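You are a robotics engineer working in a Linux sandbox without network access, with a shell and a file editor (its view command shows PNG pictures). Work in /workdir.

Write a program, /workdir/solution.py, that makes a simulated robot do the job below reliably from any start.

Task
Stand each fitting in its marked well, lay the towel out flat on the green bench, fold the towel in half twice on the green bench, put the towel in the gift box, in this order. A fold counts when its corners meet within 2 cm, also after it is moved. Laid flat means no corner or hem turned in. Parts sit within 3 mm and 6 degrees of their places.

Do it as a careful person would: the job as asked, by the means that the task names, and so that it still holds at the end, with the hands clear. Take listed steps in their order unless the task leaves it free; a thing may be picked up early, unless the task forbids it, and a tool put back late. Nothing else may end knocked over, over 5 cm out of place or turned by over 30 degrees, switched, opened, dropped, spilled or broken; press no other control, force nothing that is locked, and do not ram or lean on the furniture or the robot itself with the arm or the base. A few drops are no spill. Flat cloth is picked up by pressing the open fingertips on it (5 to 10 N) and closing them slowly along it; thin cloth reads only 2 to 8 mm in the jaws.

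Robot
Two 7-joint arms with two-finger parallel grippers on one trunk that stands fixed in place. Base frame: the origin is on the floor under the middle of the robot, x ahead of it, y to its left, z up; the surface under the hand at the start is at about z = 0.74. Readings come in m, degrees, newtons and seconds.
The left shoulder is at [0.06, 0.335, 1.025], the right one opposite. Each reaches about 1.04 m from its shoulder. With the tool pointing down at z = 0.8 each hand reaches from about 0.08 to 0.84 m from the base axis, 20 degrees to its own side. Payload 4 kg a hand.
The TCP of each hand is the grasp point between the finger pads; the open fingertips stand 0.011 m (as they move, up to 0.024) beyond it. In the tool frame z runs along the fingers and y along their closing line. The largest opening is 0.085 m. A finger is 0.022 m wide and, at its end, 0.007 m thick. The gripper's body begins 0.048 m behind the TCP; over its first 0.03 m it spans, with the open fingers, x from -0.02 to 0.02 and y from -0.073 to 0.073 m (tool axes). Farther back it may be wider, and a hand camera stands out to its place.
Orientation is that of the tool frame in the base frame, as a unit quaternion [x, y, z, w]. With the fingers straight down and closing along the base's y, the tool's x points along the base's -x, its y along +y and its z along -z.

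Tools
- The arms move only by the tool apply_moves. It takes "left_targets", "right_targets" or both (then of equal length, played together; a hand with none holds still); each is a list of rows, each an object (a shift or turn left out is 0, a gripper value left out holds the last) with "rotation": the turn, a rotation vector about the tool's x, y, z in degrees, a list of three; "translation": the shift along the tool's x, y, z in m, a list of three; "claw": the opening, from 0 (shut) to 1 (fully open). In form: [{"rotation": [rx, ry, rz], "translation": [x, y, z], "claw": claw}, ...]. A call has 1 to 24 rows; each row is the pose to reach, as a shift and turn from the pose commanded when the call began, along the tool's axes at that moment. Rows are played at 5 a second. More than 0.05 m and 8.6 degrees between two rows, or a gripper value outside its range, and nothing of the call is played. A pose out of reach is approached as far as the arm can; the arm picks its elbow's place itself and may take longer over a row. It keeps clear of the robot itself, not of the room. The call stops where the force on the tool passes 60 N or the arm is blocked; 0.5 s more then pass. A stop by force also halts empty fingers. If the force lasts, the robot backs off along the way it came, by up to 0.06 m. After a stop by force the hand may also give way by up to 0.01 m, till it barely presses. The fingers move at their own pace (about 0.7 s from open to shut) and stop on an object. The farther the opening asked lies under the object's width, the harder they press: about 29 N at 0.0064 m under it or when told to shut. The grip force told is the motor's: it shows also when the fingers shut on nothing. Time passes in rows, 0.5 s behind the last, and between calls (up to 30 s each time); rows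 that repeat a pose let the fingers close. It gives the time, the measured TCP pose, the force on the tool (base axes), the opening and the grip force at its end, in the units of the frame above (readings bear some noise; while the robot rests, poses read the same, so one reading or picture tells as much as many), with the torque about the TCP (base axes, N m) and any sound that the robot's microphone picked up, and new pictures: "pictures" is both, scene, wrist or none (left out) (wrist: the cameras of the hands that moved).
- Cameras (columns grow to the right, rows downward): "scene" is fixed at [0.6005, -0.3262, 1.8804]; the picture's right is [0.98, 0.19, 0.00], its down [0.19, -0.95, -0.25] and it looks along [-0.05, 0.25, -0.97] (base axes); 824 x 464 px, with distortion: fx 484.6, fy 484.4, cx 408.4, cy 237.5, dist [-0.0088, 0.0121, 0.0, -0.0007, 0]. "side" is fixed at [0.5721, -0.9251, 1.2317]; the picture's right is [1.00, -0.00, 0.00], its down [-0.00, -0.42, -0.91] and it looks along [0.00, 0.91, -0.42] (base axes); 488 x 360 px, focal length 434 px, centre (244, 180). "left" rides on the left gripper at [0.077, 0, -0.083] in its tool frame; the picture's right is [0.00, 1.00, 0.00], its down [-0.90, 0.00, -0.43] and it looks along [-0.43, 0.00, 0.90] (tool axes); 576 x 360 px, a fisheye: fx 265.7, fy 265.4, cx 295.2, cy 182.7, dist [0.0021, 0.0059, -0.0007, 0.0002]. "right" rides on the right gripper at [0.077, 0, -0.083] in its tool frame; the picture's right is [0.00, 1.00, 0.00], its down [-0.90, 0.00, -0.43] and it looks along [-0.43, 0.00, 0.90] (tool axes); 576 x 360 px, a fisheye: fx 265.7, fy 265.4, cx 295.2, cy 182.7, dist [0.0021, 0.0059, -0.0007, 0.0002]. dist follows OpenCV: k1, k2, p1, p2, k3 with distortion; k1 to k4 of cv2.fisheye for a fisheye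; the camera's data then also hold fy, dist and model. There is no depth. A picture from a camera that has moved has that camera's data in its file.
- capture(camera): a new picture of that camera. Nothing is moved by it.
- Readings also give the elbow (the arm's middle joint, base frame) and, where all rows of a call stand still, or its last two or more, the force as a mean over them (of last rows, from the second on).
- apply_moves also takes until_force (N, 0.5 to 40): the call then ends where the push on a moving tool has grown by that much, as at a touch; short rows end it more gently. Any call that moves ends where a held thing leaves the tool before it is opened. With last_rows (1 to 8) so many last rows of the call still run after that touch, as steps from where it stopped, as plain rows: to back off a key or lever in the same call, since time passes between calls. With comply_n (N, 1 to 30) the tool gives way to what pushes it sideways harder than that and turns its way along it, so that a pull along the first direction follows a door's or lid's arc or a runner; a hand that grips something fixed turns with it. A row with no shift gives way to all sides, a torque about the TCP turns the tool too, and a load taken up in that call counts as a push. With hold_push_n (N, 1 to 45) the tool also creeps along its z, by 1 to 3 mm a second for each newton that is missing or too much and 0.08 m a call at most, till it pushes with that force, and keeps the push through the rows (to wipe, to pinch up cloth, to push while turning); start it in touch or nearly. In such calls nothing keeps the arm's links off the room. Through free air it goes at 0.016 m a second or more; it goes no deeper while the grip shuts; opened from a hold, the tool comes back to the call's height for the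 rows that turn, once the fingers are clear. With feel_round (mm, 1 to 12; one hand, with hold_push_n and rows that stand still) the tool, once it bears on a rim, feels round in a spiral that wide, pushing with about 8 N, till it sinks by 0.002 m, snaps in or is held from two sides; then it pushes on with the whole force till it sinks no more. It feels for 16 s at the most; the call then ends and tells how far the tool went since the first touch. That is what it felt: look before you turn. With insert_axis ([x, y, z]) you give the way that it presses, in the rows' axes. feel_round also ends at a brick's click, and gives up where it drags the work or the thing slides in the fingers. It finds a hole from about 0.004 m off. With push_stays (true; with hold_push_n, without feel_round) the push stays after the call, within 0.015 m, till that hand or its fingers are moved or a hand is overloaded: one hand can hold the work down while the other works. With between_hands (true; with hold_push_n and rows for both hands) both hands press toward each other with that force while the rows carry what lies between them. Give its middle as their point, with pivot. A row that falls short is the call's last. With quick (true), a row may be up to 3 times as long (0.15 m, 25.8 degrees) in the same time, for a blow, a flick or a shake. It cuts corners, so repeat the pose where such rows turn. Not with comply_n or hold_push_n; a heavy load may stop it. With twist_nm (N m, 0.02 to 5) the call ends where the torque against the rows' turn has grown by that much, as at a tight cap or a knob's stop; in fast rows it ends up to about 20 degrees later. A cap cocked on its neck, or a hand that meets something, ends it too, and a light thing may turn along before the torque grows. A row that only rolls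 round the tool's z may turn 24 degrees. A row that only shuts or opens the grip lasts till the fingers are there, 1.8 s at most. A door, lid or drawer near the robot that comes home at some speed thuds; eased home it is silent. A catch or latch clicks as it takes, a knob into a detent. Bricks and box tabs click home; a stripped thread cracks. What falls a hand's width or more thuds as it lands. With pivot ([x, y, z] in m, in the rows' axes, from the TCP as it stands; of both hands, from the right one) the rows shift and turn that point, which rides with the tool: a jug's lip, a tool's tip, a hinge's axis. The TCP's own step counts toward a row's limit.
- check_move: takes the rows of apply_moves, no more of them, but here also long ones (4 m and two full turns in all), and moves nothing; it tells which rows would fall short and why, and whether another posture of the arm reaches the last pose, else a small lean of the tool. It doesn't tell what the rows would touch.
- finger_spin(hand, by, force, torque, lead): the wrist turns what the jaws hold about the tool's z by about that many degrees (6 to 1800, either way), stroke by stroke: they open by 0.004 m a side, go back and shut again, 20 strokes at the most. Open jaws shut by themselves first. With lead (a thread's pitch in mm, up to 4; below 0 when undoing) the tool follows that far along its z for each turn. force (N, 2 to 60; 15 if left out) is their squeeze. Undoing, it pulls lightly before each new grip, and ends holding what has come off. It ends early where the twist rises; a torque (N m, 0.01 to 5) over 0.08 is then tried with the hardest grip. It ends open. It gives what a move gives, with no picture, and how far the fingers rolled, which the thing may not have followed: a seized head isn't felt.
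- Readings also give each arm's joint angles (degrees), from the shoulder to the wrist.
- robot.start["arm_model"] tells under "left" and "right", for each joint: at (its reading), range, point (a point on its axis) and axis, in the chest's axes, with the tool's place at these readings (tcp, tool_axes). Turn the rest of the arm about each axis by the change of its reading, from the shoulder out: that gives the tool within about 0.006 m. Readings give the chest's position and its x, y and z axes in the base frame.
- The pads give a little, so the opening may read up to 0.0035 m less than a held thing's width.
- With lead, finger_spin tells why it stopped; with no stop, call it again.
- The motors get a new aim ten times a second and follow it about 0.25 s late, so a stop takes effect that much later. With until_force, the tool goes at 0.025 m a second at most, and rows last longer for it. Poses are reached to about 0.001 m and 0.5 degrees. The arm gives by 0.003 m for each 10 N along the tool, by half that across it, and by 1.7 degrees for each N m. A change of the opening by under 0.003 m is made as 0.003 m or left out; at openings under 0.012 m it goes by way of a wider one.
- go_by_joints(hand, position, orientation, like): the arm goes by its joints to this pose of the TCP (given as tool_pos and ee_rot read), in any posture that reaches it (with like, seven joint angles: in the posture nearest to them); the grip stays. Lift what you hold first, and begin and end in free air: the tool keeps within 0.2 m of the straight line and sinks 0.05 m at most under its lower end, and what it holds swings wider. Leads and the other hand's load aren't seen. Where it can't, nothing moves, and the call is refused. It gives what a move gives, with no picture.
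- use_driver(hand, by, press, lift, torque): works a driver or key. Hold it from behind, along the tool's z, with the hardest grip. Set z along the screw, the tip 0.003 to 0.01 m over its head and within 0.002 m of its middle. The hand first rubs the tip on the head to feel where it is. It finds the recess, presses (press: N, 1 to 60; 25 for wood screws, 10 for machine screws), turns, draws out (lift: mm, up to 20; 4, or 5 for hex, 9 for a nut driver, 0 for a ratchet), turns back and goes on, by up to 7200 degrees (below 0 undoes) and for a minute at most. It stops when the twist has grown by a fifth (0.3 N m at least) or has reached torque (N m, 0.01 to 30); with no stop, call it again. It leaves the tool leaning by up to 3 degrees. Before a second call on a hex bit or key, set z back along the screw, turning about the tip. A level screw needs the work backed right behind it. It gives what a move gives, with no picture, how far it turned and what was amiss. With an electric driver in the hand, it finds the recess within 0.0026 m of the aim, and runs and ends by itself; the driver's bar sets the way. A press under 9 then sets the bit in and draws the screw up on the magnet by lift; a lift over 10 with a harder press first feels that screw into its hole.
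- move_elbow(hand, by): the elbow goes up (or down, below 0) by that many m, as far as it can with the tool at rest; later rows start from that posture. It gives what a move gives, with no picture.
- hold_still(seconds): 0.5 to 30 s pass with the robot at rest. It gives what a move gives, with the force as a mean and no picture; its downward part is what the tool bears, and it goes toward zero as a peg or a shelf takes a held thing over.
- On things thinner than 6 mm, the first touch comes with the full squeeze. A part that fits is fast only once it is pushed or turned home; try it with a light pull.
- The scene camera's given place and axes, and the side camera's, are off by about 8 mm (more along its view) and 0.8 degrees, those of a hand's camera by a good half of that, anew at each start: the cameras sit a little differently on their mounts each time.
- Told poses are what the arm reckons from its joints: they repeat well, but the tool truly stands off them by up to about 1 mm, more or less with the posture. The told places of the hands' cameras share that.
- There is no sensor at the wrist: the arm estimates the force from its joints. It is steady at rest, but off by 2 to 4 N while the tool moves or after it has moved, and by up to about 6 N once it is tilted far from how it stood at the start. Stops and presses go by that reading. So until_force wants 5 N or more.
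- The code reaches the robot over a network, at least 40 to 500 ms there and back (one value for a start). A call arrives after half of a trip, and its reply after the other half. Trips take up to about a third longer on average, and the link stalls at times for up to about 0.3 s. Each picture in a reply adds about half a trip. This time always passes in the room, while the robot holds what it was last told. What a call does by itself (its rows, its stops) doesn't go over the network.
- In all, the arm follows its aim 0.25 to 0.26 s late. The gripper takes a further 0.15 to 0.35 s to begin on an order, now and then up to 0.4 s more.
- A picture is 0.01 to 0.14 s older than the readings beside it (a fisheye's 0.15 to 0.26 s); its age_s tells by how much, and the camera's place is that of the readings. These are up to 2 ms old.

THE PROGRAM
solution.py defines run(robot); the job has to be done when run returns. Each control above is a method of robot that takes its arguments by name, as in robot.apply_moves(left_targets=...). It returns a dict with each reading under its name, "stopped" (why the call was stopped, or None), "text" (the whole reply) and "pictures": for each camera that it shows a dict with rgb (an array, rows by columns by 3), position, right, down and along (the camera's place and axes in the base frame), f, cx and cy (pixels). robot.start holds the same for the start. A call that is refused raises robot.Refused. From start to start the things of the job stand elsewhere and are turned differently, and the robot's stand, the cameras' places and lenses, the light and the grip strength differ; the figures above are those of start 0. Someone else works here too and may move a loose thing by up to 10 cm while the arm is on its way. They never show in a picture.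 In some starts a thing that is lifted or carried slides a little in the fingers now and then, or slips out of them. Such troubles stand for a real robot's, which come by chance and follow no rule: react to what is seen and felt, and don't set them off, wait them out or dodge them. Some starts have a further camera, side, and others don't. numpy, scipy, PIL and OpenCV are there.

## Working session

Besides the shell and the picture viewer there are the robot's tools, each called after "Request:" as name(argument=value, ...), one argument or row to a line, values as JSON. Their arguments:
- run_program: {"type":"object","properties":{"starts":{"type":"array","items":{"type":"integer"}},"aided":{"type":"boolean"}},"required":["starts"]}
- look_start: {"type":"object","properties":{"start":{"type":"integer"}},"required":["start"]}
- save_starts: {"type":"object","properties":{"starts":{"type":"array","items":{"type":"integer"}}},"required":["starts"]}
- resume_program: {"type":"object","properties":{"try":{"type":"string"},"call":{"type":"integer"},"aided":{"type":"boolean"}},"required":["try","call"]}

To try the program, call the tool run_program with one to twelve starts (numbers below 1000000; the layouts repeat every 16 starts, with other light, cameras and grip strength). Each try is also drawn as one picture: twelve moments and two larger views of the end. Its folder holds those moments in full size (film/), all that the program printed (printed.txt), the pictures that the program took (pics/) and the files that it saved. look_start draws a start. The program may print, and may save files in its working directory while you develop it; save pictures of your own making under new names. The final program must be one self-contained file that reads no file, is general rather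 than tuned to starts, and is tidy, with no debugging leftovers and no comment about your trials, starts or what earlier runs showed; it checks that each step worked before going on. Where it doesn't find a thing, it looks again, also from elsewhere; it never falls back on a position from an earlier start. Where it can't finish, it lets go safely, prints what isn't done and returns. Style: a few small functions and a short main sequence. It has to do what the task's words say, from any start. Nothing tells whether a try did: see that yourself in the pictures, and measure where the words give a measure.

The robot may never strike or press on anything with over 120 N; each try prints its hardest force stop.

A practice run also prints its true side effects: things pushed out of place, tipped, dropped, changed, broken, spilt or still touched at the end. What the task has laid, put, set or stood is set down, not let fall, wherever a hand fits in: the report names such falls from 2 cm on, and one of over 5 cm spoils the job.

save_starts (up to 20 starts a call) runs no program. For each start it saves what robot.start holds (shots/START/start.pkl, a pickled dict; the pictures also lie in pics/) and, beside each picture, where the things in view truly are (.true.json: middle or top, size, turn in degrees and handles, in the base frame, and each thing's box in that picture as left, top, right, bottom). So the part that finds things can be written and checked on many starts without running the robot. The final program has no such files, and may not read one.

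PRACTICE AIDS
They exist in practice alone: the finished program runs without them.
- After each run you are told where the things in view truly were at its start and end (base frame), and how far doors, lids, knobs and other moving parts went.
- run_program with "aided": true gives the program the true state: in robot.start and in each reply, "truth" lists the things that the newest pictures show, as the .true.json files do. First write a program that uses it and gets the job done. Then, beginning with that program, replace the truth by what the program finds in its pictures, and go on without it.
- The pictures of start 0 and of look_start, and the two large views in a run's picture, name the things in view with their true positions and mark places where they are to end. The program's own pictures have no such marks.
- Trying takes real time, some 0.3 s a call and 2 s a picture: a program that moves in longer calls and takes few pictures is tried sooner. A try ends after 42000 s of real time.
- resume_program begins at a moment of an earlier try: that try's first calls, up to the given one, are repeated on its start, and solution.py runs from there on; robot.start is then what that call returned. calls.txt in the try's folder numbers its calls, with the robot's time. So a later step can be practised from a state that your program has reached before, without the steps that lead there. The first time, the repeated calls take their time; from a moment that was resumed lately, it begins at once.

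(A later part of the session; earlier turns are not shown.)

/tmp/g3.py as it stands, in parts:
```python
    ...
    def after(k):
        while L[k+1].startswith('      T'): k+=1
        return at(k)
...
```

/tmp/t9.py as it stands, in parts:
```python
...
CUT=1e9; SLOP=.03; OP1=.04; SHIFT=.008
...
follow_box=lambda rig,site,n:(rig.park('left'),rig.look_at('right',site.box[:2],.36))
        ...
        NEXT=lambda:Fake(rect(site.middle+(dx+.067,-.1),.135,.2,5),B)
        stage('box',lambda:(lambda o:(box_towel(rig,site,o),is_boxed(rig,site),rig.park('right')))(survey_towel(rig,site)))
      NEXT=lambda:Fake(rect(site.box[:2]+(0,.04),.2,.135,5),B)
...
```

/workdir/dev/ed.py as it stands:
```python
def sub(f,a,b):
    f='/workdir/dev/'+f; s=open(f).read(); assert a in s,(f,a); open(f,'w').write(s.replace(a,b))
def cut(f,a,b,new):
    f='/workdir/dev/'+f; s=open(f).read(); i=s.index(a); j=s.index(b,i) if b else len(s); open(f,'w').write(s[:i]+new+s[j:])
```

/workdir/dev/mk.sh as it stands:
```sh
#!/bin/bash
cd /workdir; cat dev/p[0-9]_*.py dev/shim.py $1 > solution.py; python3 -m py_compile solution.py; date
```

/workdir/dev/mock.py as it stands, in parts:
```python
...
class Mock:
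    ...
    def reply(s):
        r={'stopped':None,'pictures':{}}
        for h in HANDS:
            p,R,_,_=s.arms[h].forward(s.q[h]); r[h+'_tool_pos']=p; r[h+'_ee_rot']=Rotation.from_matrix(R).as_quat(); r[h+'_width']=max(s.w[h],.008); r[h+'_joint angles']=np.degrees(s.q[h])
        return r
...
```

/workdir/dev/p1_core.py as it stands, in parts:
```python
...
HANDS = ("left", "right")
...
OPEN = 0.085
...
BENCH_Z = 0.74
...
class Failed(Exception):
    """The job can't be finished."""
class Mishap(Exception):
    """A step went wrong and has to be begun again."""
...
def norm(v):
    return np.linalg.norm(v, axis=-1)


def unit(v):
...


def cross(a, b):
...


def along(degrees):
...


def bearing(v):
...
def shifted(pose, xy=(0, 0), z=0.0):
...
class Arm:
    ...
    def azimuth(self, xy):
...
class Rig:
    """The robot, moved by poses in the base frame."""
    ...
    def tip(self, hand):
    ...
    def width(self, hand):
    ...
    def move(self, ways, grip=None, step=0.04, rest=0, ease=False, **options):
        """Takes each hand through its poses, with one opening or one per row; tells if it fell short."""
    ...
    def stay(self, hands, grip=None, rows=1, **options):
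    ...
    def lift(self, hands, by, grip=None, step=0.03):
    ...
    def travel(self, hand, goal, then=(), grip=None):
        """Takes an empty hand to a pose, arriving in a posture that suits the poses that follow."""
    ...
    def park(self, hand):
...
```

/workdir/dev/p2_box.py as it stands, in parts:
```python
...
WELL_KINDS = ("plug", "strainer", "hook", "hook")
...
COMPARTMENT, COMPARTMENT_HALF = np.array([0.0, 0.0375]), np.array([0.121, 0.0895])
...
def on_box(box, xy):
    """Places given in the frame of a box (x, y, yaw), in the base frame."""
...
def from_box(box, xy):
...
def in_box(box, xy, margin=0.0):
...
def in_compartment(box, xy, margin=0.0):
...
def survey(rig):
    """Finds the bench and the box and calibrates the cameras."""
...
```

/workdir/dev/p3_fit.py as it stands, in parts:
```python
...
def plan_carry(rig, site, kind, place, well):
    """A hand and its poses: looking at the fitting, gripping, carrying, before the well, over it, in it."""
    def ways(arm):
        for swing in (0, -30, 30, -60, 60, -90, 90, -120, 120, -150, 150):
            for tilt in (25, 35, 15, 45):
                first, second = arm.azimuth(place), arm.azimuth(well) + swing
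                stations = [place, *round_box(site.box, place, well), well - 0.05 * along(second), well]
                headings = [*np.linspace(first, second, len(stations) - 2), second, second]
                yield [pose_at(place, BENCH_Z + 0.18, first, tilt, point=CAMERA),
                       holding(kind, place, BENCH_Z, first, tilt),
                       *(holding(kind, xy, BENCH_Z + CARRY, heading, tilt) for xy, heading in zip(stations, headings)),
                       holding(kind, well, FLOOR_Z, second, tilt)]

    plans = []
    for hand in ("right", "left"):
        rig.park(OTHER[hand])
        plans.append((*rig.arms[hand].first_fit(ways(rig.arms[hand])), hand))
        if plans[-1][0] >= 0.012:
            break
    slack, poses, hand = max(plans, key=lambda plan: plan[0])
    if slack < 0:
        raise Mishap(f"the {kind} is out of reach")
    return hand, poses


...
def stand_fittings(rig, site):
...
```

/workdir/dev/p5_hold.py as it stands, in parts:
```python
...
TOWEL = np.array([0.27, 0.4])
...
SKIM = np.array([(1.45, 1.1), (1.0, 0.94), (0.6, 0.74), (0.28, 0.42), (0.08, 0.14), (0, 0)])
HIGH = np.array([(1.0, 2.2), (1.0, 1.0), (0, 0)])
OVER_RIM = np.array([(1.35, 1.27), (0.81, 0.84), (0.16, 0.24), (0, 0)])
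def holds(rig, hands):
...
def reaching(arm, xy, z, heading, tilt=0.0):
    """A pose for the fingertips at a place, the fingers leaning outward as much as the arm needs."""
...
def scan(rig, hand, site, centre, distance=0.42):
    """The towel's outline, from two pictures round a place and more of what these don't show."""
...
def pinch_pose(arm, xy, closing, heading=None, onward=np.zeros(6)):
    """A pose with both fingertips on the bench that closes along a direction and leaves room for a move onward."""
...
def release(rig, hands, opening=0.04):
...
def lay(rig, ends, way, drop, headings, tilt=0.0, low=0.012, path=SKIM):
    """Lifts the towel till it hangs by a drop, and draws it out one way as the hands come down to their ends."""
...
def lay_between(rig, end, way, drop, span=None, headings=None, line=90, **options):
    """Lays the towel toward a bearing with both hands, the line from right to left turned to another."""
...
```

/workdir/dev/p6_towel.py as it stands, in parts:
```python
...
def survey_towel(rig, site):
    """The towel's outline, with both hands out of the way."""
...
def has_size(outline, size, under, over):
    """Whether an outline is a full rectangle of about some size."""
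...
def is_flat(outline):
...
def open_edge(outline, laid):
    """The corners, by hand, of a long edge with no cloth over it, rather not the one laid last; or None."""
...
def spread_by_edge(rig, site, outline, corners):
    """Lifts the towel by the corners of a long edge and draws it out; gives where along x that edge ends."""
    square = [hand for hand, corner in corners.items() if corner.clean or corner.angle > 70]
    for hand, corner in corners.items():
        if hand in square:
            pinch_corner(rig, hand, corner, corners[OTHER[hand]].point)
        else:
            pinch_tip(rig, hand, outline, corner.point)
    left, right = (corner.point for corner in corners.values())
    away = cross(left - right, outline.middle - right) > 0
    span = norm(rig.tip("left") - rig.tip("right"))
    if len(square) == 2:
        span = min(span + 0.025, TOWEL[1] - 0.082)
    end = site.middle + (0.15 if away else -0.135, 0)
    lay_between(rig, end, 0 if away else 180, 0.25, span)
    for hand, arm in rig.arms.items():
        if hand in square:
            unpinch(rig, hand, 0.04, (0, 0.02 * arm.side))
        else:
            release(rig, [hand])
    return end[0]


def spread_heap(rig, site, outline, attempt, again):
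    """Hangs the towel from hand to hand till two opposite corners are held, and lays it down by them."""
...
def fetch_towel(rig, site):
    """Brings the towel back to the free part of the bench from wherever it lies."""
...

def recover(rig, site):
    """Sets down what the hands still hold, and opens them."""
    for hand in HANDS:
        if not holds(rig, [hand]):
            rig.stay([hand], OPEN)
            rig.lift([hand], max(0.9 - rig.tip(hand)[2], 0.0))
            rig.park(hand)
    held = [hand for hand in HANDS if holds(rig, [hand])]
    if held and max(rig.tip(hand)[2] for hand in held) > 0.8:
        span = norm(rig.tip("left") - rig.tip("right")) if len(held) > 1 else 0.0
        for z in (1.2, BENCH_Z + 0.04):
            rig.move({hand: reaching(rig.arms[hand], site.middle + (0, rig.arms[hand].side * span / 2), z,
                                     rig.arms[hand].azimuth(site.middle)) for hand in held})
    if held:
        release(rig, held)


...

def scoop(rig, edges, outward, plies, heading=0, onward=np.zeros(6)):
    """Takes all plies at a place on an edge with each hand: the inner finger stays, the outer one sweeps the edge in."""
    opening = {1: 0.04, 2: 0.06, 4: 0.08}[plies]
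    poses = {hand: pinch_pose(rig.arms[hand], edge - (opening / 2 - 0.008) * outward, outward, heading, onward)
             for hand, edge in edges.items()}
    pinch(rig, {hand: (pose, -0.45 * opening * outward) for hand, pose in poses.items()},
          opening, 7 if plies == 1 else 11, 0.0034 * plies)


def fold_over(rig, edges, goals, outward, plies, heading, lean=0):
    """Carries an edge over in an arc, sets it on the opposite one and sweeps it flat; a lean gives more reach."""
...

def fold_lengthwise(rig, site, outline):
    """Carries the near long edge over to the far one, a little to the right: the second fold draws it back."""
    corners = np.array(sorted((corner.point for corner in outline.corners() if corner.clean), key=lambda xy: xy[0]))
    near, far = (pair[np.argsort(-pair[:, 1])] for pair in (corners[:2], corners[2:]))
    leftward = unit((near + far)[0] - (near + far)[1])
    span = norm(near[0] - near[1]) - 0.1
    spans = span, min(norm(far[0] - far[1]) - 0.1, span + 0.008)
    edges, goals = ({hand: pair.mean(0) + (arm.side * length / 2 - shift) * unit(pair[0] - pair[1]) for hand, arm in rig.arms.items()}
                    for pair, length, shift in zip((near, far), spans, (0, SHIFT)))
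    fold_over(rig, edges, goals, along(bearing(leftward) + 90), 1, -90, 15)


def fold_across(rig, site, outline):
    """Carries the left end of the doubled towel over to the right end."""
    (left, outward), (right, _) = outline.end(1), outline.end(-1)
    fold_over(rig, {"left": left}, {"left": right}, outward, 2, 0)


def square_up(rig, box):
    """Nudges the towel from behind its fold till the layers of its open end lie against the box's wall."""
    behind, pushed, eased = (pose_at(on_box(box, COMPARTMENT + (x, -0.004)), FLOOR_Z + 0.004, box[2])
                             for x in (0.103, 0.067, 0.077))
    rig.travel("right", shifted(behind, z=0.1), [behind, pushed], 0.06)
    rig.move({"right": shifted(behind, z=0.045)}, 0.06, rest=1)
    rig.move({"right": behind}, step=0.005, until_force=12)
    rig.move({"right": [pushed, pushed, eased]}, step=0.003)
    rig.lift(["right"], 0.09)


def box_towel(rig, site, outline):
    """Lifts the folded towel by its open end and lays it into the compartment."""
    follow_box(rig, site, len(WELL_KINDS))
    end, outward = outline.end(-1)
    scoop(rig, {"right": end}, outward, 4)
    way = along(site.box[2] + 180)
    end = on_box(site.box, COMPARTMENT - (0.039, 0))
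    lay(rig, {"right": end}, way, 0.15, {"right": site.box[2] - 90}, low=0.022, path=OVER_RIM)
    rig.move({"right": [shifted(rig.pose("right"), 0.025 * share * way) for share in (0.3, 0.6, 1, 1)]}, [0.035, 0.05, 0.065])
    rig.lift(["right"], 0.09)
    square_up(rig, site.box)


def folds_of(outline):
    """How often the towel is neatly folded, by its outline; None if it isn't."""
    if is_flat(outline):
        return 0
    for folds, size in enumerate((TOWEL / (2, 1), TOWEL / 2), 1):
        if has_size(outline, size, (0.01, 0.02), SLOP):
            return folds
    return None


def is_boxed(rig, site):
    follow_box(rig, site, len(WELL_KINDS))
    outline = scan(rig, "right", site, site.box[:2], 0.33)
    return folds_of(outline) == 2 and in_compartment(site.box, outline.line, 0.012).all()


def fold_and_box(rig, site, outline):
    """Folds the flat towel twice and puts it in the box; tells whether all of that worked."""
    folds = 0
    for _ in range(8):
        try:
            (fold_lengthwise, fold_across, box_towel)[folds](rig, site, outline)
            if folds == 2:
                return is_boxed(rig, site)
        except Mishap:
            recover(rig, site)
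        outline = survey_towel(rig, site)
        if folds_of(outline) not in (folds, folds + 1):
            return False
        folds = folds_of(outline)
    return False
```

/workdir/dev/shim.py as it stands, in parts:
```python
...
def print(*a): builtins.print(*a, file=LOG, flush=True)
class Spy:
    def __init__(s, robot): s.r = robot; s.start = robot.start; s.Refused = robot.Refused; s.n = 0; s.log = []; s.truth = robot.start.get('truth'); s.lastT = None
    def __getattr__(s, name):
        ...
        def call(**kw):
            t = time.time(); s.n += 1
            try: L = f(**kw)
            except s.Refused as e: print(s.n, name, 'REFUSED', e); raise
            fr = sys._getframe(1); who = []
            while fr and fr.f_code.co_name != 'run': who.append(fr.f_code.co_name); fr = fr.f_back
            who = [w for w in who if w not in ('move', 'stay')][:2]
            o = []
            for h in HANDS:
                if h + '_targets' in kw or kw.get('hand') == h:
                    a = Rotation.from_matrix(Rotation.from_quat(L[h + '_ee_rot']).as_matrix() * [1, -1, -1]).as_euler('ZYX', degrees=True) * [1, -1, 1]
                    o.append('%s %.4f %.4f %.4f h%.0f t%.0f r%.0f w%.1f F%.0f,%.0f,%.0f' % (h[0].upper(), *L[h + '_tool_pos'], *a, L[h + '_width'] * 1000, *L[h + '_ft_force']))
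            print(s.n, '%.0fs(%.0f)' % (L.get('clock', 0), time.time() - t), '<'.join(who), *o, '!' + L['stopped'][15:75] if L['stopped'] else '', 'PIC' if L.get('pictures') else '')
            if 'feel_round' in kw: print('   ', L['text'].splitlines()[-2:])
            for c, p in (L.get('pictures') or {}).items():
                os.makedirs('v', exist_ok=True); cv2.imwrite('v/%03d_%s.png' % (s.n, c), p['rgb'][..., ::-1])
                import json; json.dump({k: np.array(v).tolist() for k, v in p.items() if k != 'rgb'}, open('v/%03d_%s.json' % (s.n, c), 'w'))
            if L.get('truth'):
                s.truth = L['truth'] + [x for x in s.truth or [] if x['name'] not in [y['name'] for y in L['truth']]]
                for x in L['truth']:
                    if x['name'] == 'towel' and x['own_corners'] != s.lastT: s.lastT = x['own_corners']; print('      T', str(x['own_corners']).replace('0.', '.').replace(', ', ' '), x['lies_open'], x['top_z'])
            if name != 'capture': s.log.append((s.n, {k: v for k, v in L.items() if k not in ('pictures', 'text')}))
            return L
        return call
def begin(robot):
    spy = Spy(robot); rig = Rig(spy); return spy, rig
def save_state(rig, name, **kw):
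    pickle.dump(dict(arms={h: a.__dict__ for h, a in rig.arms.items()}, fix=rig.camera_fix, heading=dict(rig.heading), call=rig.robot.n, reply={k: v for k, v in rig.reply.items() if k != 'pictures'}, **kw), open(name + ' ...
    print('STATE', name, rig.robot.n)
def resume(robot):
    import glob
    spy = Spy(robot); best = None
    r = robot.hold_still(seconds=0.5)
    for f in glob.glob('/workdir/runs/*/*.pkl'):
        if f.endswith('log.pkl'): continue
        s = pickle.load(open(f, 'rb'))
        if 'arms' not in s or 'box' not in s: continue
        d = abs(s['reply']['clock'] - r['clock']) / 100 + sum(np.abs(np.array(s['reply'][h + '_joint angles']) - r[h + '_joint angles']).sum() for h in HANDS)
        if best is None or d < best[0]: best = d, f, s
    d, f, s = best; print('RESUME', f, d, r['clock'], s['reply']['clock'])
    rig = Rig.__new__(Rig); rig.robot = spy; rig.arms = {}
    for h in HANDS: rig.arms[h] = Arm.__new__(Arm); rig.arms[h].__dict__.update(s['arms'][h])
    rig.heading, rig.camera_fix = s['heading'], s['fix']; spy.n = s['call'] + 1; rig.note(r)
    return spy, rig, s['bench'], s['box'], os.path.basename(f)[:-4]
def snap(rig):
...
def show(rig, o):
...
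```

```bash
cd /workdir/dev; cat > /tmp/e3.py <<'E'
exec(open('/workdir/dev/ed.py').read())
sub('p3_fit.py','-120, 120, -150, 150):','-120, 120, -150, 150, 180, -180):')
sub('p3_fit.py','if plans[-1][0] >= 0.012:','if plans[-1][0] >= 0.006:')
sub('p5_hold.py','HIGH = np.array','DRAG = np.array([(1.45, 1.05), (1.2, 0.8), (0.8, 0.55), (0.4, 0.32), (0.1, 0.12), (0, 0)])\nHIGH = np.array')
sub('p6_towel.py','lay_between(rig, end, 0 if away else 180, 0.25, span)','lay_between(rig, end, 0 if away else 180, 0.25, span, path=DRAG)')
cut('p6_towel.py','def recover(','def scoop(','''def set_down(rig, site, hands):
    span = norm(rig.tip("left") - rig.tip("right")) if len(hands) > 1 else 0.0
    for z in (1.2, BENCH_Z + 0.04):
        rig.move({hand: reaching(rig.arms[hand], site.middle + (0, rig.arms[hand].side * span / 2), z,
                                 rig.arms[hand].azimuth(site.middle)) for hand in hands})


def recover(rig, site):
    """Takes empty hands away, and sets down the cloth that the others still hold."""
    held = [hand for hand in HANDS if holds(rig, [hand])]
    for hand in set(HANDS) - set(held):
        with contextlib.suppress(Mishap):
            rig.stay([hand], OPEN)
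            rig.lift([hand], max(0.9 - rig.tip(hand)[2], 0.0))
            rig.park(hand)
    if held:
        with contextlib.suppress(Mishap):
            if max(rig.tip(hand)[2] for hand in held) > 0.8:
                set_down(rig, site, held)
        with contextlib.suppress(Mishap):
            release(rig, held)


def lay_flat(rig, site):
    """Spreads the towel till it lies flat; gives its outline."""
    laid, areas, fresh = [], [], False
    for attempt in range(30):
        try:
            outline = survey_towel(rig, site)
            if is_flat(outline):
                return outline
            if outline.area < 0.01 or in_box(site.box, outline.line, -0.01).any():
                fetch_towel(rig, site)
                continue
            areas.append(outline.area / TOWEL.prod())
            stuck = len(areas) > 3 and max(areas[-2:]) < min(max(areas[:-2]) + 0.02, 0.9) or len(areas) > 7
            promising = areas[-1] > (0.38 if fresh else 0.72) and not stuck
            corners, again, fresh = promising and open_edge(outline, laid), fresh, False
            if corners:
                laid.append(spread_by_edge(rig, site, outline, corners))
            else:
                laid, areas = [], []
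                spread_heap(rig, site, outline, attempt // 2, again)
                fresh = True
        except Mishap:
            recover(rig, site)
    raise Failed("the towel isn't flat")


''')
cut('p6_towel.py','def fold_lengthwise(','def fold_across(','''def fold_lengthwise(rig, site, outline):
    """Carries the near long edge over to the far one, a little to the right: the second fold draws it back."""
    corners = np.array(sorted((corner.point for corner in outline.corners() if corner.clean), key=lambda xy: xy[0]))
    near, far = (pair[np.argsort(-pair[:, 1])] for pair in (corners[:2], corners[2:]))
    leftward = unit((near + far)[0] - (near + far)[1])
    outward = along(bearing(leftward) + 90)
    span = norm(near[0] - near[1]) - 0.1
    spans = span, min(norm(far[0] - far[1]) - 0.1, span + 0.008)
    edges, goals = ({hand: pair.mean(0) + (arm.side * length / 2 - shift) * unit(pair[0] - pair[1])
                     for hand, arm in rig.arms.items()} for pair, length, shift in zip((near, far), spans, (0, 0.005)))
    goals["right"] -= 0.01 * outward
    fold_over(rig, edges, goals, outward, 1, -90, 15)


''')
cut('p6_towel.py','def square_up(','def folds_of(','''def box_towel(rig, site, outline):
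    """Lifts the folded towel by its open end and lays it into the compartment."""
    follow_box(rig, site, len(WELL_KINDS))
    end, outward = outline.end(-1)
    scoop(rig, {"right": end}, outward, 4)
    way, tilt = along(site.box[2] + 180), rig.pose("right")[4]
    end = on_box(site.box, COMPARTMENT - (0.043, 0))
    lay(rig, {"right": end}, way, 0.15, {"right": site.box[2] - 90}, tilt, low=0.022, path=OVER_RIM)
    shifts = [shifted(rig.pose("right"), 0.025 * share * way) for share in (0.3, 0.6, 1, 1)]
    rig.move({"right": shifts}, [0.035, 0.05, 0.065])
    rig.lift(["right"], 0.09)


def square_up(rig, box, outline):
    """Slides the towel by its folded end till the layers of its open end lie against the box's wall."""
    own = from_box(box, outline.line) - COMPARTMENT
    side = np.percentile(own[:, 1], 10)
    front = own[own[:, 1] < side + 0.03, 0].min()
    slide = (front + COMPARTMENT_HALF[0] + 0.014) * along(box[2] + 180)
    spot = on_box(box, COMPARTMENT + (front + 0.15, np.clip(side + 0.06, -0.03, 0.03)))
    pose = pinch_pose(rig.arms["right"], spot, along(box[2] + 90), 0, np.r_[slide, 0, 0, 0, 0])
    rig.travel("right", shifted(pose, z=0.1), [pose], 0.07)
    rig.move({"right": shifted(pose, z=0.045)}, 0.07, rest=1)
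    rig.move({"right": pose}, step=0.004, until_force=6)
    rig.move({"right": shifted(rig.pose("right"), slide)}, step=0.004, rest=1)
    rig.lift(["right"], 0.08, step=0.015)


''')
cut('p6_towel.py','def folds_of(',None,'''def folds_of(outline):
    """How often the towel is neatly folded, by its outline; None if it isn't."""
    if is_flat(outline):
        return 0
    for folds, (size, over) in enumerate(((TOWEL / (2, 1), 0.01), (TOWEL / 2, 0.014)), 1):
        if has_size(outline, size, (0.01, 0.02), over):
            return folds
    return None


def settle_in_box(rig, site):
    """Squares the towel up in the box; tells whether it lies there folded."""
    for squared in (False, True):
        follow_box(rig, site, len(WELL_KINDS))
        outline = scan(rig, "right", site, site.box[:2], 0.33)
        if outline.area < 0.01 or not in_compartment(site.box, outline.line, 0.015).all():
            return False
        if squared:
            return folds_of(outline) == 2
        square_up(rig, site.box, outline)


def fold_and_box(rig, site, outline):
    """Folds the flat towel twice and puts it in the box; tells whether all of that worked."""
    folds = 0
    for _ in range(8):
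        try:
            (fold_lengthwise, fold_across, box_towel)[folds](rig, site, outline)
            if folds == 2:
                return settle_in_box(rig, site)
        except Mishap:
            recover(rig, site)
        outline = survey_towel(rig, site)
        if folds_of(outline) not in (folds, folds + 1):
            return False
        folds = folds_of(outline)
    return False


def pack_towel(rig, site):
    """Flattens, folds and boxes the towel, from the start again if a fold comes out askew."""
    for _ in range(4):
        with contextlib.suppress(Mishap):
            if fold_and_box(rig, site, lay_flat(rig, site)):
                return
    raise Failed("the towel isn't folded twice and in the box")


def withdraw(rig):
    """Lowers what a hand still holds till it rests, lets go and parks both hands."""
    for hand in HANDS:
        with contextlib.suppress(Mishap, rig.robot.Refused):
            if holds(rig, [hand]):
                rig.move({hand: shifted(rig.pose(hand), z=BENCH_Z - rig.tip(hand)[2])}, step=0.005, until_force=6)
                release(rig, [hand])
            rig.park(hand)


def run(robot):
    rig = Rig(robot)
    undone = ["fittings in their wells", "towel folded and in the box"]
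    try:
        site = survey(rig)
        stand_fittings(rig, site)
        undone.pop(0)
        pack_towel(rig, site)
    except (Failed, Mishap, robot.Refused) as trouble:
        print(f"Not done: {', '.join(undone)} ({trouble})")
    withdraw(rig)
''')
s=open('shim.py').read()
s=s[:s.index('def begin(robot)')]+'''def save_state(rig, name, **kw):
    pickle.dump(dict(arms={h: a.__dict__ for h, a in rig.arms.items()}, fix=rig.camera_fix, heading=dict(rig.heading), call=rig.robot.n, reply={k: v for k, v in rig.reply.items() if k != 'pictures'}, **kw), open(name + '.pkl', 'wb'))
    print('STATE', name, rig.robot.n)
'''+s[s.index('def resume(robot)'):]+'''
def wrap_fn(name, before=None, after=None):
    f = globals()[name]
    def _w(*a, **k):
        if before: before(*a, **k)
        r = f(*a, **k)
        if after: after(r, *a, **k)
        return r
    globals()[name] = _w
def _mis(s, *a): Exception.__init__(s, *a); print('MISHAP', *a)
Mishap.__init__ = _mis
def _scene(rig):
    if rig.robot.truth is not None: rig.robot.capture(camera='scene')
def _st(name): return lambda rig, site, *a: (_scene(rig), save_state(rig, name, bench=site.bench, box=site.box))
def _cut(rig, site, o, *a):
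    if rig.reply['clock'] > CUT: raise Failed('cut')
wrap_fn('scan', after=lambda o, rig, *a: (show(rig, o), _scene(rig)))
wrap_fn('take_lowest', after=lambda r, rig, h: print('SPAN', r - .005, 'w %.1f' % (rig.width(h) * 1000)))
wrap_fn('spread_heap', before=_cut)
wrap_fn('spread_by_edge', before=lambda rig, site, o, c: (_cut(rig, site, o), print('EDGE', cross(c['left'].point - c['right'].point, o.middle - c['right'].point) > 0, norm(c['left'].point - c['right'].point))))
wrap_fn('pinch_tip', before=lambda rig, h, o, t: print('TIP', t))
wrap_fn('pinch_corner', before=lambda rig, h, c, t: print('CORNER', h, c))
wrap_fn('lay', after=lambda r, rig, *a, **k: snap(rig))
wrap_fn('recover', before=lambda rig, site: snap(rig))
wrap_fn('stand_fittings', after=lambda r, rig, site: _st('fit')(rig, site))
wrap_fn('fold_lengthwise', before=_st('flat')); wrap_fn('fold_across', before=_st('fold1')); wrap_fn('box_towel', before=_st('fold2'))
wrap_fn('square_up', before=lambda rig, *a: (_scene(rig), print('LAID')))
wrap_fn('fold_and_box', after=lambda r, rig, *a: (snap(rig), print('RESULT', r)))
wrap_fn('find_fittings', after=lambda r, v, s, kind: print('KNOWN', kind, r))
wrap_fn('head_of', after=lambda r, v, kind, g: print('HEAD', kind, r))
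wrap_fn('follow_box', after=lambda r, rig, site, n: print('BOX', site.box))
_run = run
def run(robot):
    spy = Spy(robot)
    try: _run(spy)
    finally: pickle.dump(spy.log, open('log.pkl', 'wb'))
'''
s=s.replace("if w not in ('move', 'stay')","if w not in ('move', 'stay', '_w', '<lambda>')")
open('shim.py','w').write(s)
open('e13.py','w').write('CUT = 950\n')
E
python3 /tmp/e3.py; sed -i 's/(box_towel(rig,site,o),is_boxed(rig,site)/(box_towel(rig,site,o),square_up(rig,site.box,Fake(rect(site.box[:2]+(0,.04),.2,.135,0),B))/' /tmp/t9.py; time python3 /tmp/t9.py 01234 ef 2>&1 | cut -c1-170
```

```text
0.485 0.02
   W t 46 0.044 lift<unpinch
   W t 52 0.019 lay<lay_between
   edge t 52 0.041 travel<pinch
   edge t 64 0.039 pinch<pinch_corner
   fold1 t 41 0.024 pinch<scoop
   fold2 t 32 0.032 pinch<scoop
   box t 47 0.027 travel<look_at
   fold1 t 30 0.031 pinch<scoop
   fold2 t 35 0.032 pinch<scoop
   box t 47 0.027 travel<look_at
   fold1 t 29 0.037 pinch<scoop
   fold2 t 32 0.032 pinch<scoop
   box t 47 0.027 travel<look_at
  MISHAP fold1 the towel is out of reach ['fold_lengthwise', 'fold_over', 'scoop', 'pinch_pose']
   fold1 t 8 0.052 travel<park
   fold2 t 23 0.032 pinch<scoop
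   box t 48 0.028 travel<look_at
   fetch t 37 0.020 travel<pinch
0.485 0.12
   W t 46 0.047 travel<pinch
   W t 58 0.020 lay<lay_between
   edge t 53 0.041 travel<pinch
   edge t 53 0.031 pinch<pinch_corner
   fold1 t 34 0.037 pinch<scoop
   fold2 t 35 0.032 pinch<scoop
   box t 48 0.049 travel<look_at
   fold1 t 33 0.043 pinch<scoop
   fold2 t 36 0.032 pinch<scoop
   box t 48 0.049 travel<look_at
   fold1 t 33 0.046 pinch<scoop
   fold2 t 32 0.032 pinch<scoop
   box t 52 0.042 pinch<scoop
  MISHAP fold1 the towel is out of reach ['fold_lengthwise', 'fold_over', 'scoop', 'pinch_pose']
   fold1 t 8 0.062 lift<recover
   fold2 t 24 0.032 pinch<scoop
   box t 49 0.024 pinch<scoop
   fetch t 33 0.053 travel<look_at
0.56 0.07
   W t 43 0.038 unpinch<spread_by_edge
   W t 53 0.021 lay<lay_between
   edge t 53 0.050 travel<look_at
   edge t 51 0.048 unpinch<spread_by_edge
   fold1 t 37 0.028 pinch<scoop
   fold2 t 32 0.032 pinch<scoop
   box t 50 0.023 travel<look_at
   fold1 t 33 0.034 pinch<scoop
   fold2 t 32 0.032 pinch<scoop
   box t 47 0.026 travel<look_at
   fold1 t 32 0.039 pinch<scoop
   fold2 t 36 0.032 pinch<scoop
   box t 48 0.027 travel<look_at
   fold1 t 32 0.044 pinch<scoop
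   fold2 t 32 0.032 pinch<scoop
   box t 51 0.029 travel<look_at
   fetch t 33 0.057 lay<fetch_towel
0.635 0.02
   W t 43 0.058 lift<unpinch
   W t 47 0.020 lay<lay_between
   edge t 52 0.049 unpinch<spread_by_edge
   edge t 61 0.042 pinch<pinch_corner
   fold1 t 33 0.041 pinch<scoop
   fold2 t 29 0.032 pinch<scoop
   box t 46 0.052 travel<park
   fold1 t 30 0.049 pinch<scoop
   fold2 t 31 0.032 pinch<scoop
   box t 44 0.052 travel<park
   fold1 t 29 0.053 pinch<scoop
   fold2 t 35 0.032 pinch<scoop
   box t 47 0.051 travel<park
   fold1 t 29 0.061 fold_over<fold_lengthwise
   fold2 t 28 0.032 pinch<scoop
   box t 50 0.052 travel<park
   fetch t 32 0.052 travel<park
0.635 0.12
   W t 43 0.042 travel<pinch
   W t 48 0.022 lay<lay_between
   edge t 53 0.051 travel<look_at
   edge t 51 0.050 pinch<pinch_corner
   fold1 t 34 0.031 pinch<scoop
   fold2 t 33 0.032 pinch<scoop
   box t 48 0.052 pinch<scoop
   fold1 t 33 0.059 pinch<scoop
   fold2 t 33 0.032 pinch<scoop
   box t 48 0.034 pinch<scoop
   fold1 t 37 0.033 travel<pinch
   fold2 t 33 0.032 pinch<scoop
   box t 45 0.066 pinch<scoop
   fold1 t 37 0.012 travel<pinch
   fold2 t 33 0.032 pinch<scoop
   box t 45 0.054 pinch<scoop
   fetch t 35 0.066 lay<fetch_towel
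real	1m6.975s
user	1m6.641s
sys	0m0.482s
```

```bash
cd /workdir/dev; cat > /tmp/e4.py <<'E'
exec(open('/workdir/dev/ed.py').read())
sub('p6_towel.py','(0.15 if away else -0.135, 0)','(0.155 if away else -0.15, 0)')
sub('p6_towel.py','''def lay_flat(rig, site):
    """Spreads the towel till it lies flat; gives its outline."""''','''def lay_flat(rig, site, anew):
    """Spreads the towel till it lies flat, anew even if it does so already; gives its outline."""''')
sub('p6_towel.py','            if is_flat(outline):\n                return outline','            if is_flat(outline) and (attempt or not anew):\n                return outline')
sub('p6_towel.py','''    for _ in range(4):
        with contextlib.suppress(Mishap):
            if fold_and_box(rig, site, lay_flat(rig, site)):''','''    for attempt in range(4):
        with contextlib.suppress(Mishap):
            if fold_and_box(rig, site, lay_flat(rig, site, attempt > 0)):''')
sub('p6_towel.py','    for _ in range(8):\n        try:\n            (fold_l','    for _ in range(6):\n        try:\n            (fold_l')
sub('p6_towel.py','for hand in set(HANDS) - set(held):','for hand in (hand for hand in HANDS if hand not in held):')
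E
python3 /tmp/e4.py; python3 /tmp/t9.py 03 eh 2>&1 | cut -c1-170; bash mk.sh dev/e13.py; python3 -m pyflakes ../solution.py 2>&1 | head
```

```text
0.485 0.02
   heap[0.15, 0.3, 0.36, 0.43] t 131 0.053 take_lowest<spread_heap
   heap[0.25, 0.43] t 84 0.032 hand_over<spread_heap
   heap[0.43] t 57 0.057 spread_heap<<lambda>
   W t 54 0.055 travel<look_at
   W t 51 0.019 lay<lay_between
   edge t 53 0.041 travel<pinch
   edge t 60 0.052 pinch<pinch_corner
0.635 0.02
   heap[0.15, 0.3, 0.36, 0.43] t 118 0.049 travel<take_lowest
   heap[0.25, 0.43] t 98 0.040 hand_over<spread_heap
   heap[0.43] t 56 0.059 hang<spread_heap
   W t 52 0.063 lay<lay_between
   W t 49 0.021 lay<lay_between
   edge t 60 0.049 pinch<pinch_corner
   edge t 51 0.040 pinch<pinch_corner
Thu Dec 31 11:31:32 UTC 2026
python3.13: No module named pyflakes
```

Request:
run_program(
  starts=[51,63,64,65,66,67,68,69,70,71,72,73],
  aided=true,
)

```text
start 51: the program ran to its end; ended at 362 s after 158 calls; force stops 0; side effects: gift box is still touched; picture: runs/022_start51/film.png
truly, at the start (base frame, m): bath plug middle [0.545, -0.243, 0.757], turned 0.0 degrees; drain strainer middle [0.576, -0.017, 0.758], turned 106.0 degrees; suction hook middle [0.574, -0.153, 0.759], turned -145.0 degrees; suction hook middle [0.704, -0.162, 0.759], turned -70.0 degrees; towel middle [0.426, 0.246, 0.772], its own corners [[0.333, 0.313, 0.748], [0.438, 0.29, 0.743], [0.534, 0.273, 0.743], [0.37, 0.324, 0.761]], 19% lying open; green bench top [0.485, 0.07, 0.74], turned -90.0 degrees; gift box top [0.345, -0.108, 0.744], turned -90.0 degrees; gift box middle [0.345, -0.145, 0.757], turned -90.0 degrees; banded plush roll middle [0.535, -0.65, 0.767], turned 0.0 degrees
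truly, at the end (base frame, m): bath plug middle [0.191, -0.237, 0.761], turned -156.0 degrees; drain strainer middle [0.576, -0.017, 0.758], turned 106.0 degrees; suction hook middle [0.574, -0.153, 0.759], turned -145.0 degrees; suction hook middle [0.704, -0.162, 0.759], turned -70.0 degrees; towel middle [0.426, 0.246, 0.772], its own corners [[0.333, 0.313, 0.748], [0.438, 0.29, 0.743], [0.534, 0.273, 0.743], [0.37, 0.324, 0.761]], 19% lying open; green bench top [0.485, 0.07, 0.74], turned -90.0 degrees; gift box top [0.297, -0.118, 0.744], turned -97.0 degrees; gift box middle [0.293, -0.155, 0.757], turned -97.0 degrees; banded plush roll middle [0.535, -0.65, 0.767], turned 0.0 degrees

start 63: the program ran to its end; ended at 689 s after 328 calls; force stops 0; side effects: none; picture: runs/022_start63/film.png
truly, at the start (base frame, m): bath plug middle [0.584, -0.041, 0.757], turned -67.0 degrees; drain strainer middle [0.621, 0.132, 0.758], turned 148.0 degrees; suction hook middle [0.472, 0.042, 0.759], turned 46.0 degrees; suction hook middle [0.599, -0.18, 0.759], turned 157.0 degrees; towel middle [0.464, 0.247, 0.765], its own corners [[0.439, 0.353, 0.743], [0.474, 0.279, 0.743], [0.581, 0.171, 0.743], [0.465, 0.353, 0.743]], 21% lying open; green bench top [0.535, 0.07, 0.74], turned -90.0 degrees; gift box top [0.395, -0.108, 0.744], turned -90.0 degrees; gift box middle [0.395, -0.145, 0.757], turned -90.0 degrees
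truly, at the end (base frame, m): bath plug middle [0.302, -0.239, 0.761], turned 15.0 degrees; drain strainer middle [0.362, -0.239, 0.762], turned -174.0 degrees; suction hook middle [0.479, -0.239, 0.763], turned 17.0 degrees; suction hook middle [0.423, -0.239, 0.763], turned 123.0 degrees; towel middle [0.37, -0.101, 0.756], its own corners [[0.294, -0.178, 0.765], [0.276, -0.166, 0.757], [0.284, -0.174, 0.752], [0.283, -0.168, 0.747]], 26% lying open; green bench top [0.535, 0.07, 0.74], turned -90.0 degrees; gift box top [0.395, -0.108, 0.744], turned -90.0 degrees; gift box middle [0.395, -0.145, 0.757], turned -90.0 degrees

start 64: the program ran to its end; ended at 730 s after 371 calls; force stops 0; side effects: none; picture: runs/022_start64/film.png
truly, at the start (base frame, m): bath plug middle [0.707, 0.07, 0.757], turned -26.0 degrees; drain strainer middle [0.691, -0.107, 0.758], turned 112.0 degrees; suction hook middle [0.777, -0.276, 0.759], turned -121.0 degrees; suction hook middle [0.761, -0.069, 0.759], turned 162.0 degrees; towel middle [0.485, 0.258, 0.765], its own corners [[0.466, 0.373, 0.743], [0.498, 0.294, 0.743], [0.605, 0.2, 0.746], [0.473, 0.363, 0.761]], 20% lying open; green bench top [0.585, 0.07, 0.74], turned -90.0 degrees; gift box top [0.445, -0.108, 0.744], turned -90.0 degrees; gift box middle [0.445, -0.145, 0.757], turned -90.0 degrees
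truly, at the end (base frame, m): bath plug middle [0.352, -0.239, 0.761], turned 29.0 degrees; drain strainer middle [0.411, -0.239, 0.762], turned 138.0 degrees; suction hook middle [0.53, -0.238, 0.763], turned -115.0 degrees; suction hook middle [0.472, -0.239, 0.763], turned 155.0 degrees; towel middle [0.419, -0.105, 0.756], its own corners [[0.326, -0.167, 0.757], [0.335, -0.171, 0.769], [0.338, -0.17, 0.747], [0.325, -0.17, 0.749]], 26% lying open; green bench top [0.585, 0.07, 0.74], turned -90.0 degrees; gift box top [0.445, -0.108, 0.744], turned -90.0 degrees; gift box middle [0.445, -0.145, 0.757], turned -90.0 degrees

start 65: the program ran to its end; ended at 976 s after 502 calls; force stops 0; side effects: none; picture: runs/022_start65/film.png
truly, at the start (base frame, m): bath plug middle [0.747, -0.232, 0.757], turned 98.0 degrees; drain strainer middle [0.648, -0.079, 0.758], turned -112.0 degrees; suction hook middle [0.728, -0.123, 0.759], turned 32.0 degrees; suction hook middle [0.71, -0.322, 0.759], turned -139.0 degrees; towel middle [0.406, 0.135, 0.771], its own corners [[0.311, 0.205, 0.753], [0.41, 0.173, 0.743], [0.518, 0.165, 0.743], [0.346, 0.204, 0.762]], 19% lying open; green bench top [0.535, 0.02, 0.74], turned -90.0 degrees; gift box top [0.395, -0.158, 0.744], turned -90.0 degrees; gift box middle [0.395, -0.195, 0.757], turned -90.0 degrees; banded plush roll middle [0.585, -0.7, 0.767], turned 0.0 degrees
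truly, at the end (base frame, m): bath plug middle [0.296, -0.301, 0.761], turned -170.0 degrees; drain strainer middle [0.354, -0.303, 0.762], turned -69.0 degrees; suction hook middle [0.473, -0.306, 0.763], turned 20.0 degrees; suction hook middle [0.416, -0.305, 0.763], turned -164.0 degrees; towel middle [0.592, 0.171, 0.75], its own corners [[0.623, 0.414, 0.744], [0.69, 0.191, 0.743], [0.637, -0.059, 0.749], [0.472, 0.066, 0.747]], 46% lying open; green bench top [0.535, 0.02, 0.74], turned -90.0 degrees; gift box top [0.392, -0.174, 0.744], turned -92.0 degrees; gift box middle [0.391, -0.211, 0.757], turned -92.0 degrees

start 66: the program ran to its end; ended at 567 s after 298 calls; force stops 0; side effects: none; picture: runs/022_start66/film.png
truly, at the start (base frame, m): bath plug middle [0.523, -0.317, 0.757], turned 5.0 degrees; drain strainer middle [0.533, -0.138, 0.758], turned -120.0 degrees; suction hook middle [0.539, -0.009, 0.759], turned 90.0 degrees; suction hook middle [0.602, -0.302, 0.759], turned 143.0 degrees; towel middle [0.356, 0.125, 0.768], its own corners [[0.334, 0.23, 0.743], [0.366, 0.154, 0.743], [0.461, 0.036, 0.743], [0.37, 0.212, 0.75]], 19% lying open; green bench top [0.485, 0.02, 0.74], turned -90.0 degrees; gift box top [0.345, -0.158, 0.744], turned -90.0 degrees; gift box middle [0.345, -0.195, 0.757], turned -90.0 degrees
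truly, at the end (base frame, m): bath plug middle [0.251, -0.288, 0.761], turned 135.0 degrees; drain strainer middle [0.312, -0.288, 0.762], turned -42.0 degrees; suction hook middle [0.372, -0.289, 0.763], turned 125.0 degrees; suction hook middle [0.429, -0.29, 0.763], turned 116.0 degrees; towel middle [0.318, -0.156, 0.756], its own corners [[0.233, -0.225, 0.767], [0.226, -0.225, 0.758], [0.233, -0.226, 0.752], [0.238, -0.228, 0.747]], 26% lying open; green bench top [0.485, 0.02, 0.74], turned -90.0 degrees; gift box top [0.345, -0.158, 0.744], turned -90.0 degrees; gift box middle [0.345, -0.195, 0.757], turned -90.0 degrees

start 67: the program ran to its end; ended at 752 s after 371 calls; force stops 0; side effects: none; picture: runs/022_start67/film.png
truly, at the start (base frame, m): bath plug middle [0.545, -0.243, 0.757], turned 0.0 degrees; drain strainer middle [0.576, -0.017, 0.758], turned 106.0 degrees; suction hook middle [0.574, -0.153, 0.759], turned -145.0 degrees; suction hook middle [0.704, -0.162, 0.759], turned -70.0 degrees; towel middle [0.426, 0.246, 0.772], its own corners [[0.333, 0.313, 0.748], [0.438, 0.29, 0.743], [0.534, 0.273, 0.743], [0.37, 0.324, 0.761]], 19% lying open; green bench top [0.485, 0.07, 0.74], turned -90.0 degrees; gift box top [0.345, -0.108, 0.744], turned -90.0 degrees; gift box middle [0.345, -0.145, 0.757], turned -90.0 degrees
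truly, at the end (base frame, m): bath plug middle [0.253, -0.239, 0.761], turned 105.0 degrees; drain strainer middle [0.313, -0.239, 0.762], turned -175.0 degrees; suction hook middle [0.372, -0.24, 0.763], turned -86.0 degrees; suction hook middle [0.431, -0.239, 0.763], turned -131.0 degrees; towel middle [0.321, -0.106, 0.757], its own corners [[0.242, -0.171, 0.771], [0.226, -0.162, 0.765], [0.226, -0.163, 0.747], [0.235, -0.171, 0.747]], 25% lying open; green bench top [0.485, 0.07, 0.74], turned -90.0 degrees; gift box top [0.345, -0.108, 0.744], turned -90.0 degrees; gift box middle [0.345, -0.145, 0.757], turned -90.0 degrees; banded plush roll middle [0.535, -0.65, 0.767], turned 0.0 degrees

start 68: the program ran to its end; ended at 1102 s after 561 calls; force stops 0; side effects: none; picture: runs/022_start68/film.png
truly, at the start (base frame, m): bath plug middle [0.692, 0.077, 0.757], turned -51.0 degrees; drain strainer middle [0.64, -0.077, 0.758], turned -99.0 degrees; suction hook middle [0.7, -0.19, 0.759], turned -103.0 degrees; suction hook middle [0.645, -0.291, 0.759], turned -110.0 degrees; towel middle [0.442, 0.174, 0.768], its own corners [[0.346, 0.248, 0.753], [0.447, 0.217, 0.743], [0.552, 0.208, 0.743], [0.385, 0.253, 0.761]], 19% lying open; green bench top [0.585, 0.02, 0.74], turned -90.0 degrees; gift box top [0.445, -0.158, 0.744], turned -90.0 degrees; gift box middle [0.445, -0.195, 0.757], turned -90.0 degrees
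truly, at the end (base frame, m): bath plug middle [0.349, -0.296, 0.761], turned -15.0 degrees; drain strainer middle [0.409, -0.297, 0.762], turned -86.0 degrees; suction hook middle [0.528, -0.3, 0.763], turned -111.0 degrees; suction hook middle [0.469, -0.299, 0.763], turned -110.0 degrees; towel middle [0.419, -0.168, 0.756], its own corners [[0.334, -0.237, 0.772], [0.324, -0.221, 0.757], [0.324, -0.229, 0.751], [0.334, -0.229, 0.747]], 26% lying open; green bench top [0.585, 0.02, 0.74], turned -90.0 degrees; gift box top [0.444, -0.167, 0.744], turned -91.0 degrees; gift box middle [0.444, -0.204, 0.757], turned -91.0 degrees

start 69: the program ran to its end; ended at 746 s after 376 calls; force stops 0; side effects: none; picture: runs/022_start69/film.png
truly, at the start (base frame, m): bath plug middle [0.57, -0.116, 0.757], turned 45.0 degrees; drain strainer middle [0.643, -0.358, 0.758], turned -65.0 degrees; suction hook middle [0.676, -0.072, 0.759], turned -123.0 degrees; suction hook middle [0.585, -0.293, 0.759], turned 91.0 degrees; towel middle [0.423, 0.106, 0.763], its own corners [[0.371, 0.215, 0.755], [0.428, 0.147, 0.745], [0.566, 0.056, 0.748], [0.399, 0.171, 0.783]], 24% lying open; green bench top [0.485, 0.02, 0.74], turned -90.0 degrees; gift box top [0.345, -0.158, 0.744], turned -90.0 degrees; gift box middle [0.345, -0.195, 0.757], turned -90.0 degrees; banded plush roll middle [0.535, -0.7, 0.767], turned 0.0 degrees
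truly, at the end (base frame, m): bath plug middle [0.251, -0.29, 0.761], turned 125.0 degrees; drain strainer middle [0.312, -0.289, 0.762], turned 38.0 degrees; suction hook middle [0.431, -0.289, 0.763], turned -169.0 degrees; suction hook middle [0.372, -0.289, 0.763], turned 155.0 degrees; towel middle [0.318, -0.155, 0.755], its own corners [[0.237, -0.227, 0.767], [0.226, -0.228, 0.757], [0.227, -0.224, 0.751], [0.239, -0.222, 0.747]], 26% lying open; green bench top [0.485, 0.02, 0.74], turned -90.0 degrees; gift box top [0.345, -0.158, 0.744], turned -90.0 degrees; gift box middle [0.345, -0.195, 0.757], turned -90.0 degrees

start 70: the program ran to its end; ended at 889 s after 436 calls; force stops 0; side effects: none; picture: runs/022_start70/film.png
truly, at the start (base frame, m): bath plug middle [0.736, -0.153, 0.757], turned -97.0 degrees; drain strainer middle [0.752, 0.04, 0.758], turned -19.0 degrees; suction hook middle [0.667, -0.018, 0.759], turned 104.0 degrees; suction hook middle [0.688, -0.304, 0.759], turned -154.0 degrees; towel middle [0.525, 0.089, 0.765], its own corners [[0.482, 0.19, 0.743], [0.532, 0.121, 0.743], [0.656, 0.035, 0.743], [0.497, 0.192, 0.76]], 20% lying open; green bench top [0.635, 0.02, 0.74], turned -90.0 degrees; gift box top [0.495, -0.158, 0.744], turned -90.0 degrees; gift box middle [0.495, -0.195, 0.757], turned -90.0 degrees
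truly, at the end (base frame, m): bath plug middle [0.402, -0.289, 0.761], turned -165.0 degrees; drain strainer middle [0.462, -0.289, 0.762], turned -41.0 degrees; suction hook middle [0.581, -0.289, 0.763], turned 82.0 degrees; suction hook middle [0.522, -0.289, 0.763], turned -152.0 degrees; towel middle [0.468, -0.156, 0.756], its own corners [[0.379, -0.225, 0.748], [0.39, -0.227, 0.747], [0.385, -0.229, 0.771], [0.376, -0.222, 0.754]], 26% lying open; green bench top [0.635, 0.02, 0.74], turned -90.0 degrees; gift box top [0.495, -0.158, 0.744], turned -90.0 degrees; gift box middle [0.495, -0.195, 0.757], turned -90.0 degrees

start 71: the program ran to its end; ended at 601 s after 310 calls; force stops 0; side effects: none; picture: runs/022_start71/film.png
truly, at the start (base frame, m): bath plug middle [0.589, 0.092, 0.757], turned 49.0 degrees; drain strainer middle [0.712, -0.037, 0.758], turned -49.0 degrees; suction hook middle [0.669, 0.057, 0.759], turned 3.0 degrees; suction hook middle [0.709, -0.173, 0.759], turned 51.0 degrees; towel middle [0.505, 0.227, 0.766], its own corners [[0.466, 0.329, 0.752], [0.51, 0.259, 0.745], [0.649, 0.183, 0.75], [0.473, 0.296, 0.779]], 22% lying open; green bench top [0.635, 0.12, 0.74], turned -90.0 degrees; gift box top [0.495, -0.058, 0.744], turned -90.0 degrees; gift box middle [0.495, -0.095, 0.757], turned -90.0 degrees
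truly, at the end (base frame, m): bath plug middle [0.403, -0.189, 0.761], turned 63.0 degrees; drain strainer middle [0.463, -0.189, 0.762], turned -53.0 degrees; suction hook middle [0.58, -0.189, 0.763], turned -5.0 degrees; suction hook middle [0.523, -0.189, 0.763], turned 54.0 degrees; towel middle [0.467, -0.057, 0.756], its own corners [[0.376, -0.125, 0.754], [0.379, -0.131, 0.75], [0.391, -0.125, 0.771], [0.377, -0.124, 0.76]], 25% lying open; green bench top [0.635, 0.12, 0.74], turned -90.0 degrees; gift box top [0.495, -0.058, 0.744], turned -90.0 degrees; gift box middle [0.495, -0.095, 0.757], turned -90.0 degrees

start 72: the program ran to its end; ended at 592 s after 258 calls; force stops 0; side effects: none; picture: runs/022_start72/film.png
truly, at the start (base frame, m): bath plug middle [0.648, 0.031, 0.757], turned -93.0 degrees; drain strainer middle [0.557, -0.078, 0.758], turned -97.0 degrees; suction hook middle [0.65, -0.161, 0.759], turned 119.0 degrees; suction hook middle [0.652, -0.375, 0.759], turned -91.0 degrees; towel middle [0.391, 0.192, 0.764], its own corners [[0.339, 0.301, 0.752], [0.401, 0.225, 0.743], [0.519, 0.104, 0.751], [0.382, 0.27, 0.767]], 22% lying open; green bench top [0.485, 0.02, 0.74], turned -90.0 degrees; gift box top [0.345, -0.158, 0.744], turned -90.0 degrees; gift box middle [0.345, -0.195, 0.757], turned -90.0 degrees
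truly, at the end (base frame, m): bath plug middle [0.252, -0.289, 0.761], turned -20.0 degrees; drain strainer middle [0.312, -0.289, 0.762], turned -23.0 degrees; suction hook middle [0.371, -0.288, 0.763], turned 171.0 degrees; suction hook middle [0.43, -0.288, 0.763], turned -107.0 degrees; towel middle [0.323, -0.16, 0.756], its own corners [[0.226, -0.212, 0.748], [0.232, -0.22, 0.75], [0.241, -0.221, 0.771], [0.226, -0.212, 0.767]], 26% lying open; green bench top [0.485, 0.02, 0.74], turned -90.0 degrees; gift box top [0.345, -0.158, 0.744], turned -90.0 degrees; gift box middle [0.345, -0.195, 0.757], turned -90.0 degrees

start 73: the program ran to its end; ended at 636 s after 323 calls; force stops 0; side effects: none; picture: runs/022_start73/film.png
truly, at the start (base frame, m): bath plug middle [0.606, -0.322, 0.757], turned 67.0 degrees; drain strainer middle [0.675, -0.25, 0.758], turned 168.0 degrees; suction hook middle [0.628, -0.112, 0.759], turned -149.0 degrees; suction hook middle [0.789, -0.101, 0.759], turned 177.0 degrees; towel middle [0.497, 0.189, 0.773], its own corners [[0.404, 0.263, 0.758], [0.508, 0.223, 0.743], [0.604, 0.211, 0.743], [0.457, 0.27, 0.757]], 18% lying open; green bench top [0.585, 0.07, 0.74], turned -90.0 degrees; gift box top [0.445, -0.108, 0.744], turned -90.0 degrees; gift box middle [0.445, -0.145, 0.757], turned -90.0 degrees
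truly, at the end (base frame, m): bath plug middle [0.351, -0.238, 0.761], turned 144.0 degrees; drain strainer middle [0.413, -0.238, 0.762], turned -151.0 degrees; suction hook middle [0.53, -0.238, 0.763], turned -156.0 degrees; suction hook middle [0.472, -0.239, 0.763], turned 172.0 degrees; towel middle [0.422, -0.105, 0.756], its own corners [[0.345, -0.176, 0.766], [0.325, -0.163, 0.761], [0.325, -0.164, 0.749], [0.338, -0.17, 0.747]], 27% lying open; green bench top [0.585, 0.07, 0.74], turned -90.0 degrees; gift box top [0.445, -0.107, 0.744], turned -90.0 degrees; gift box middle [0.445, -0.144, 0.757], turned -90.0 degrees
```

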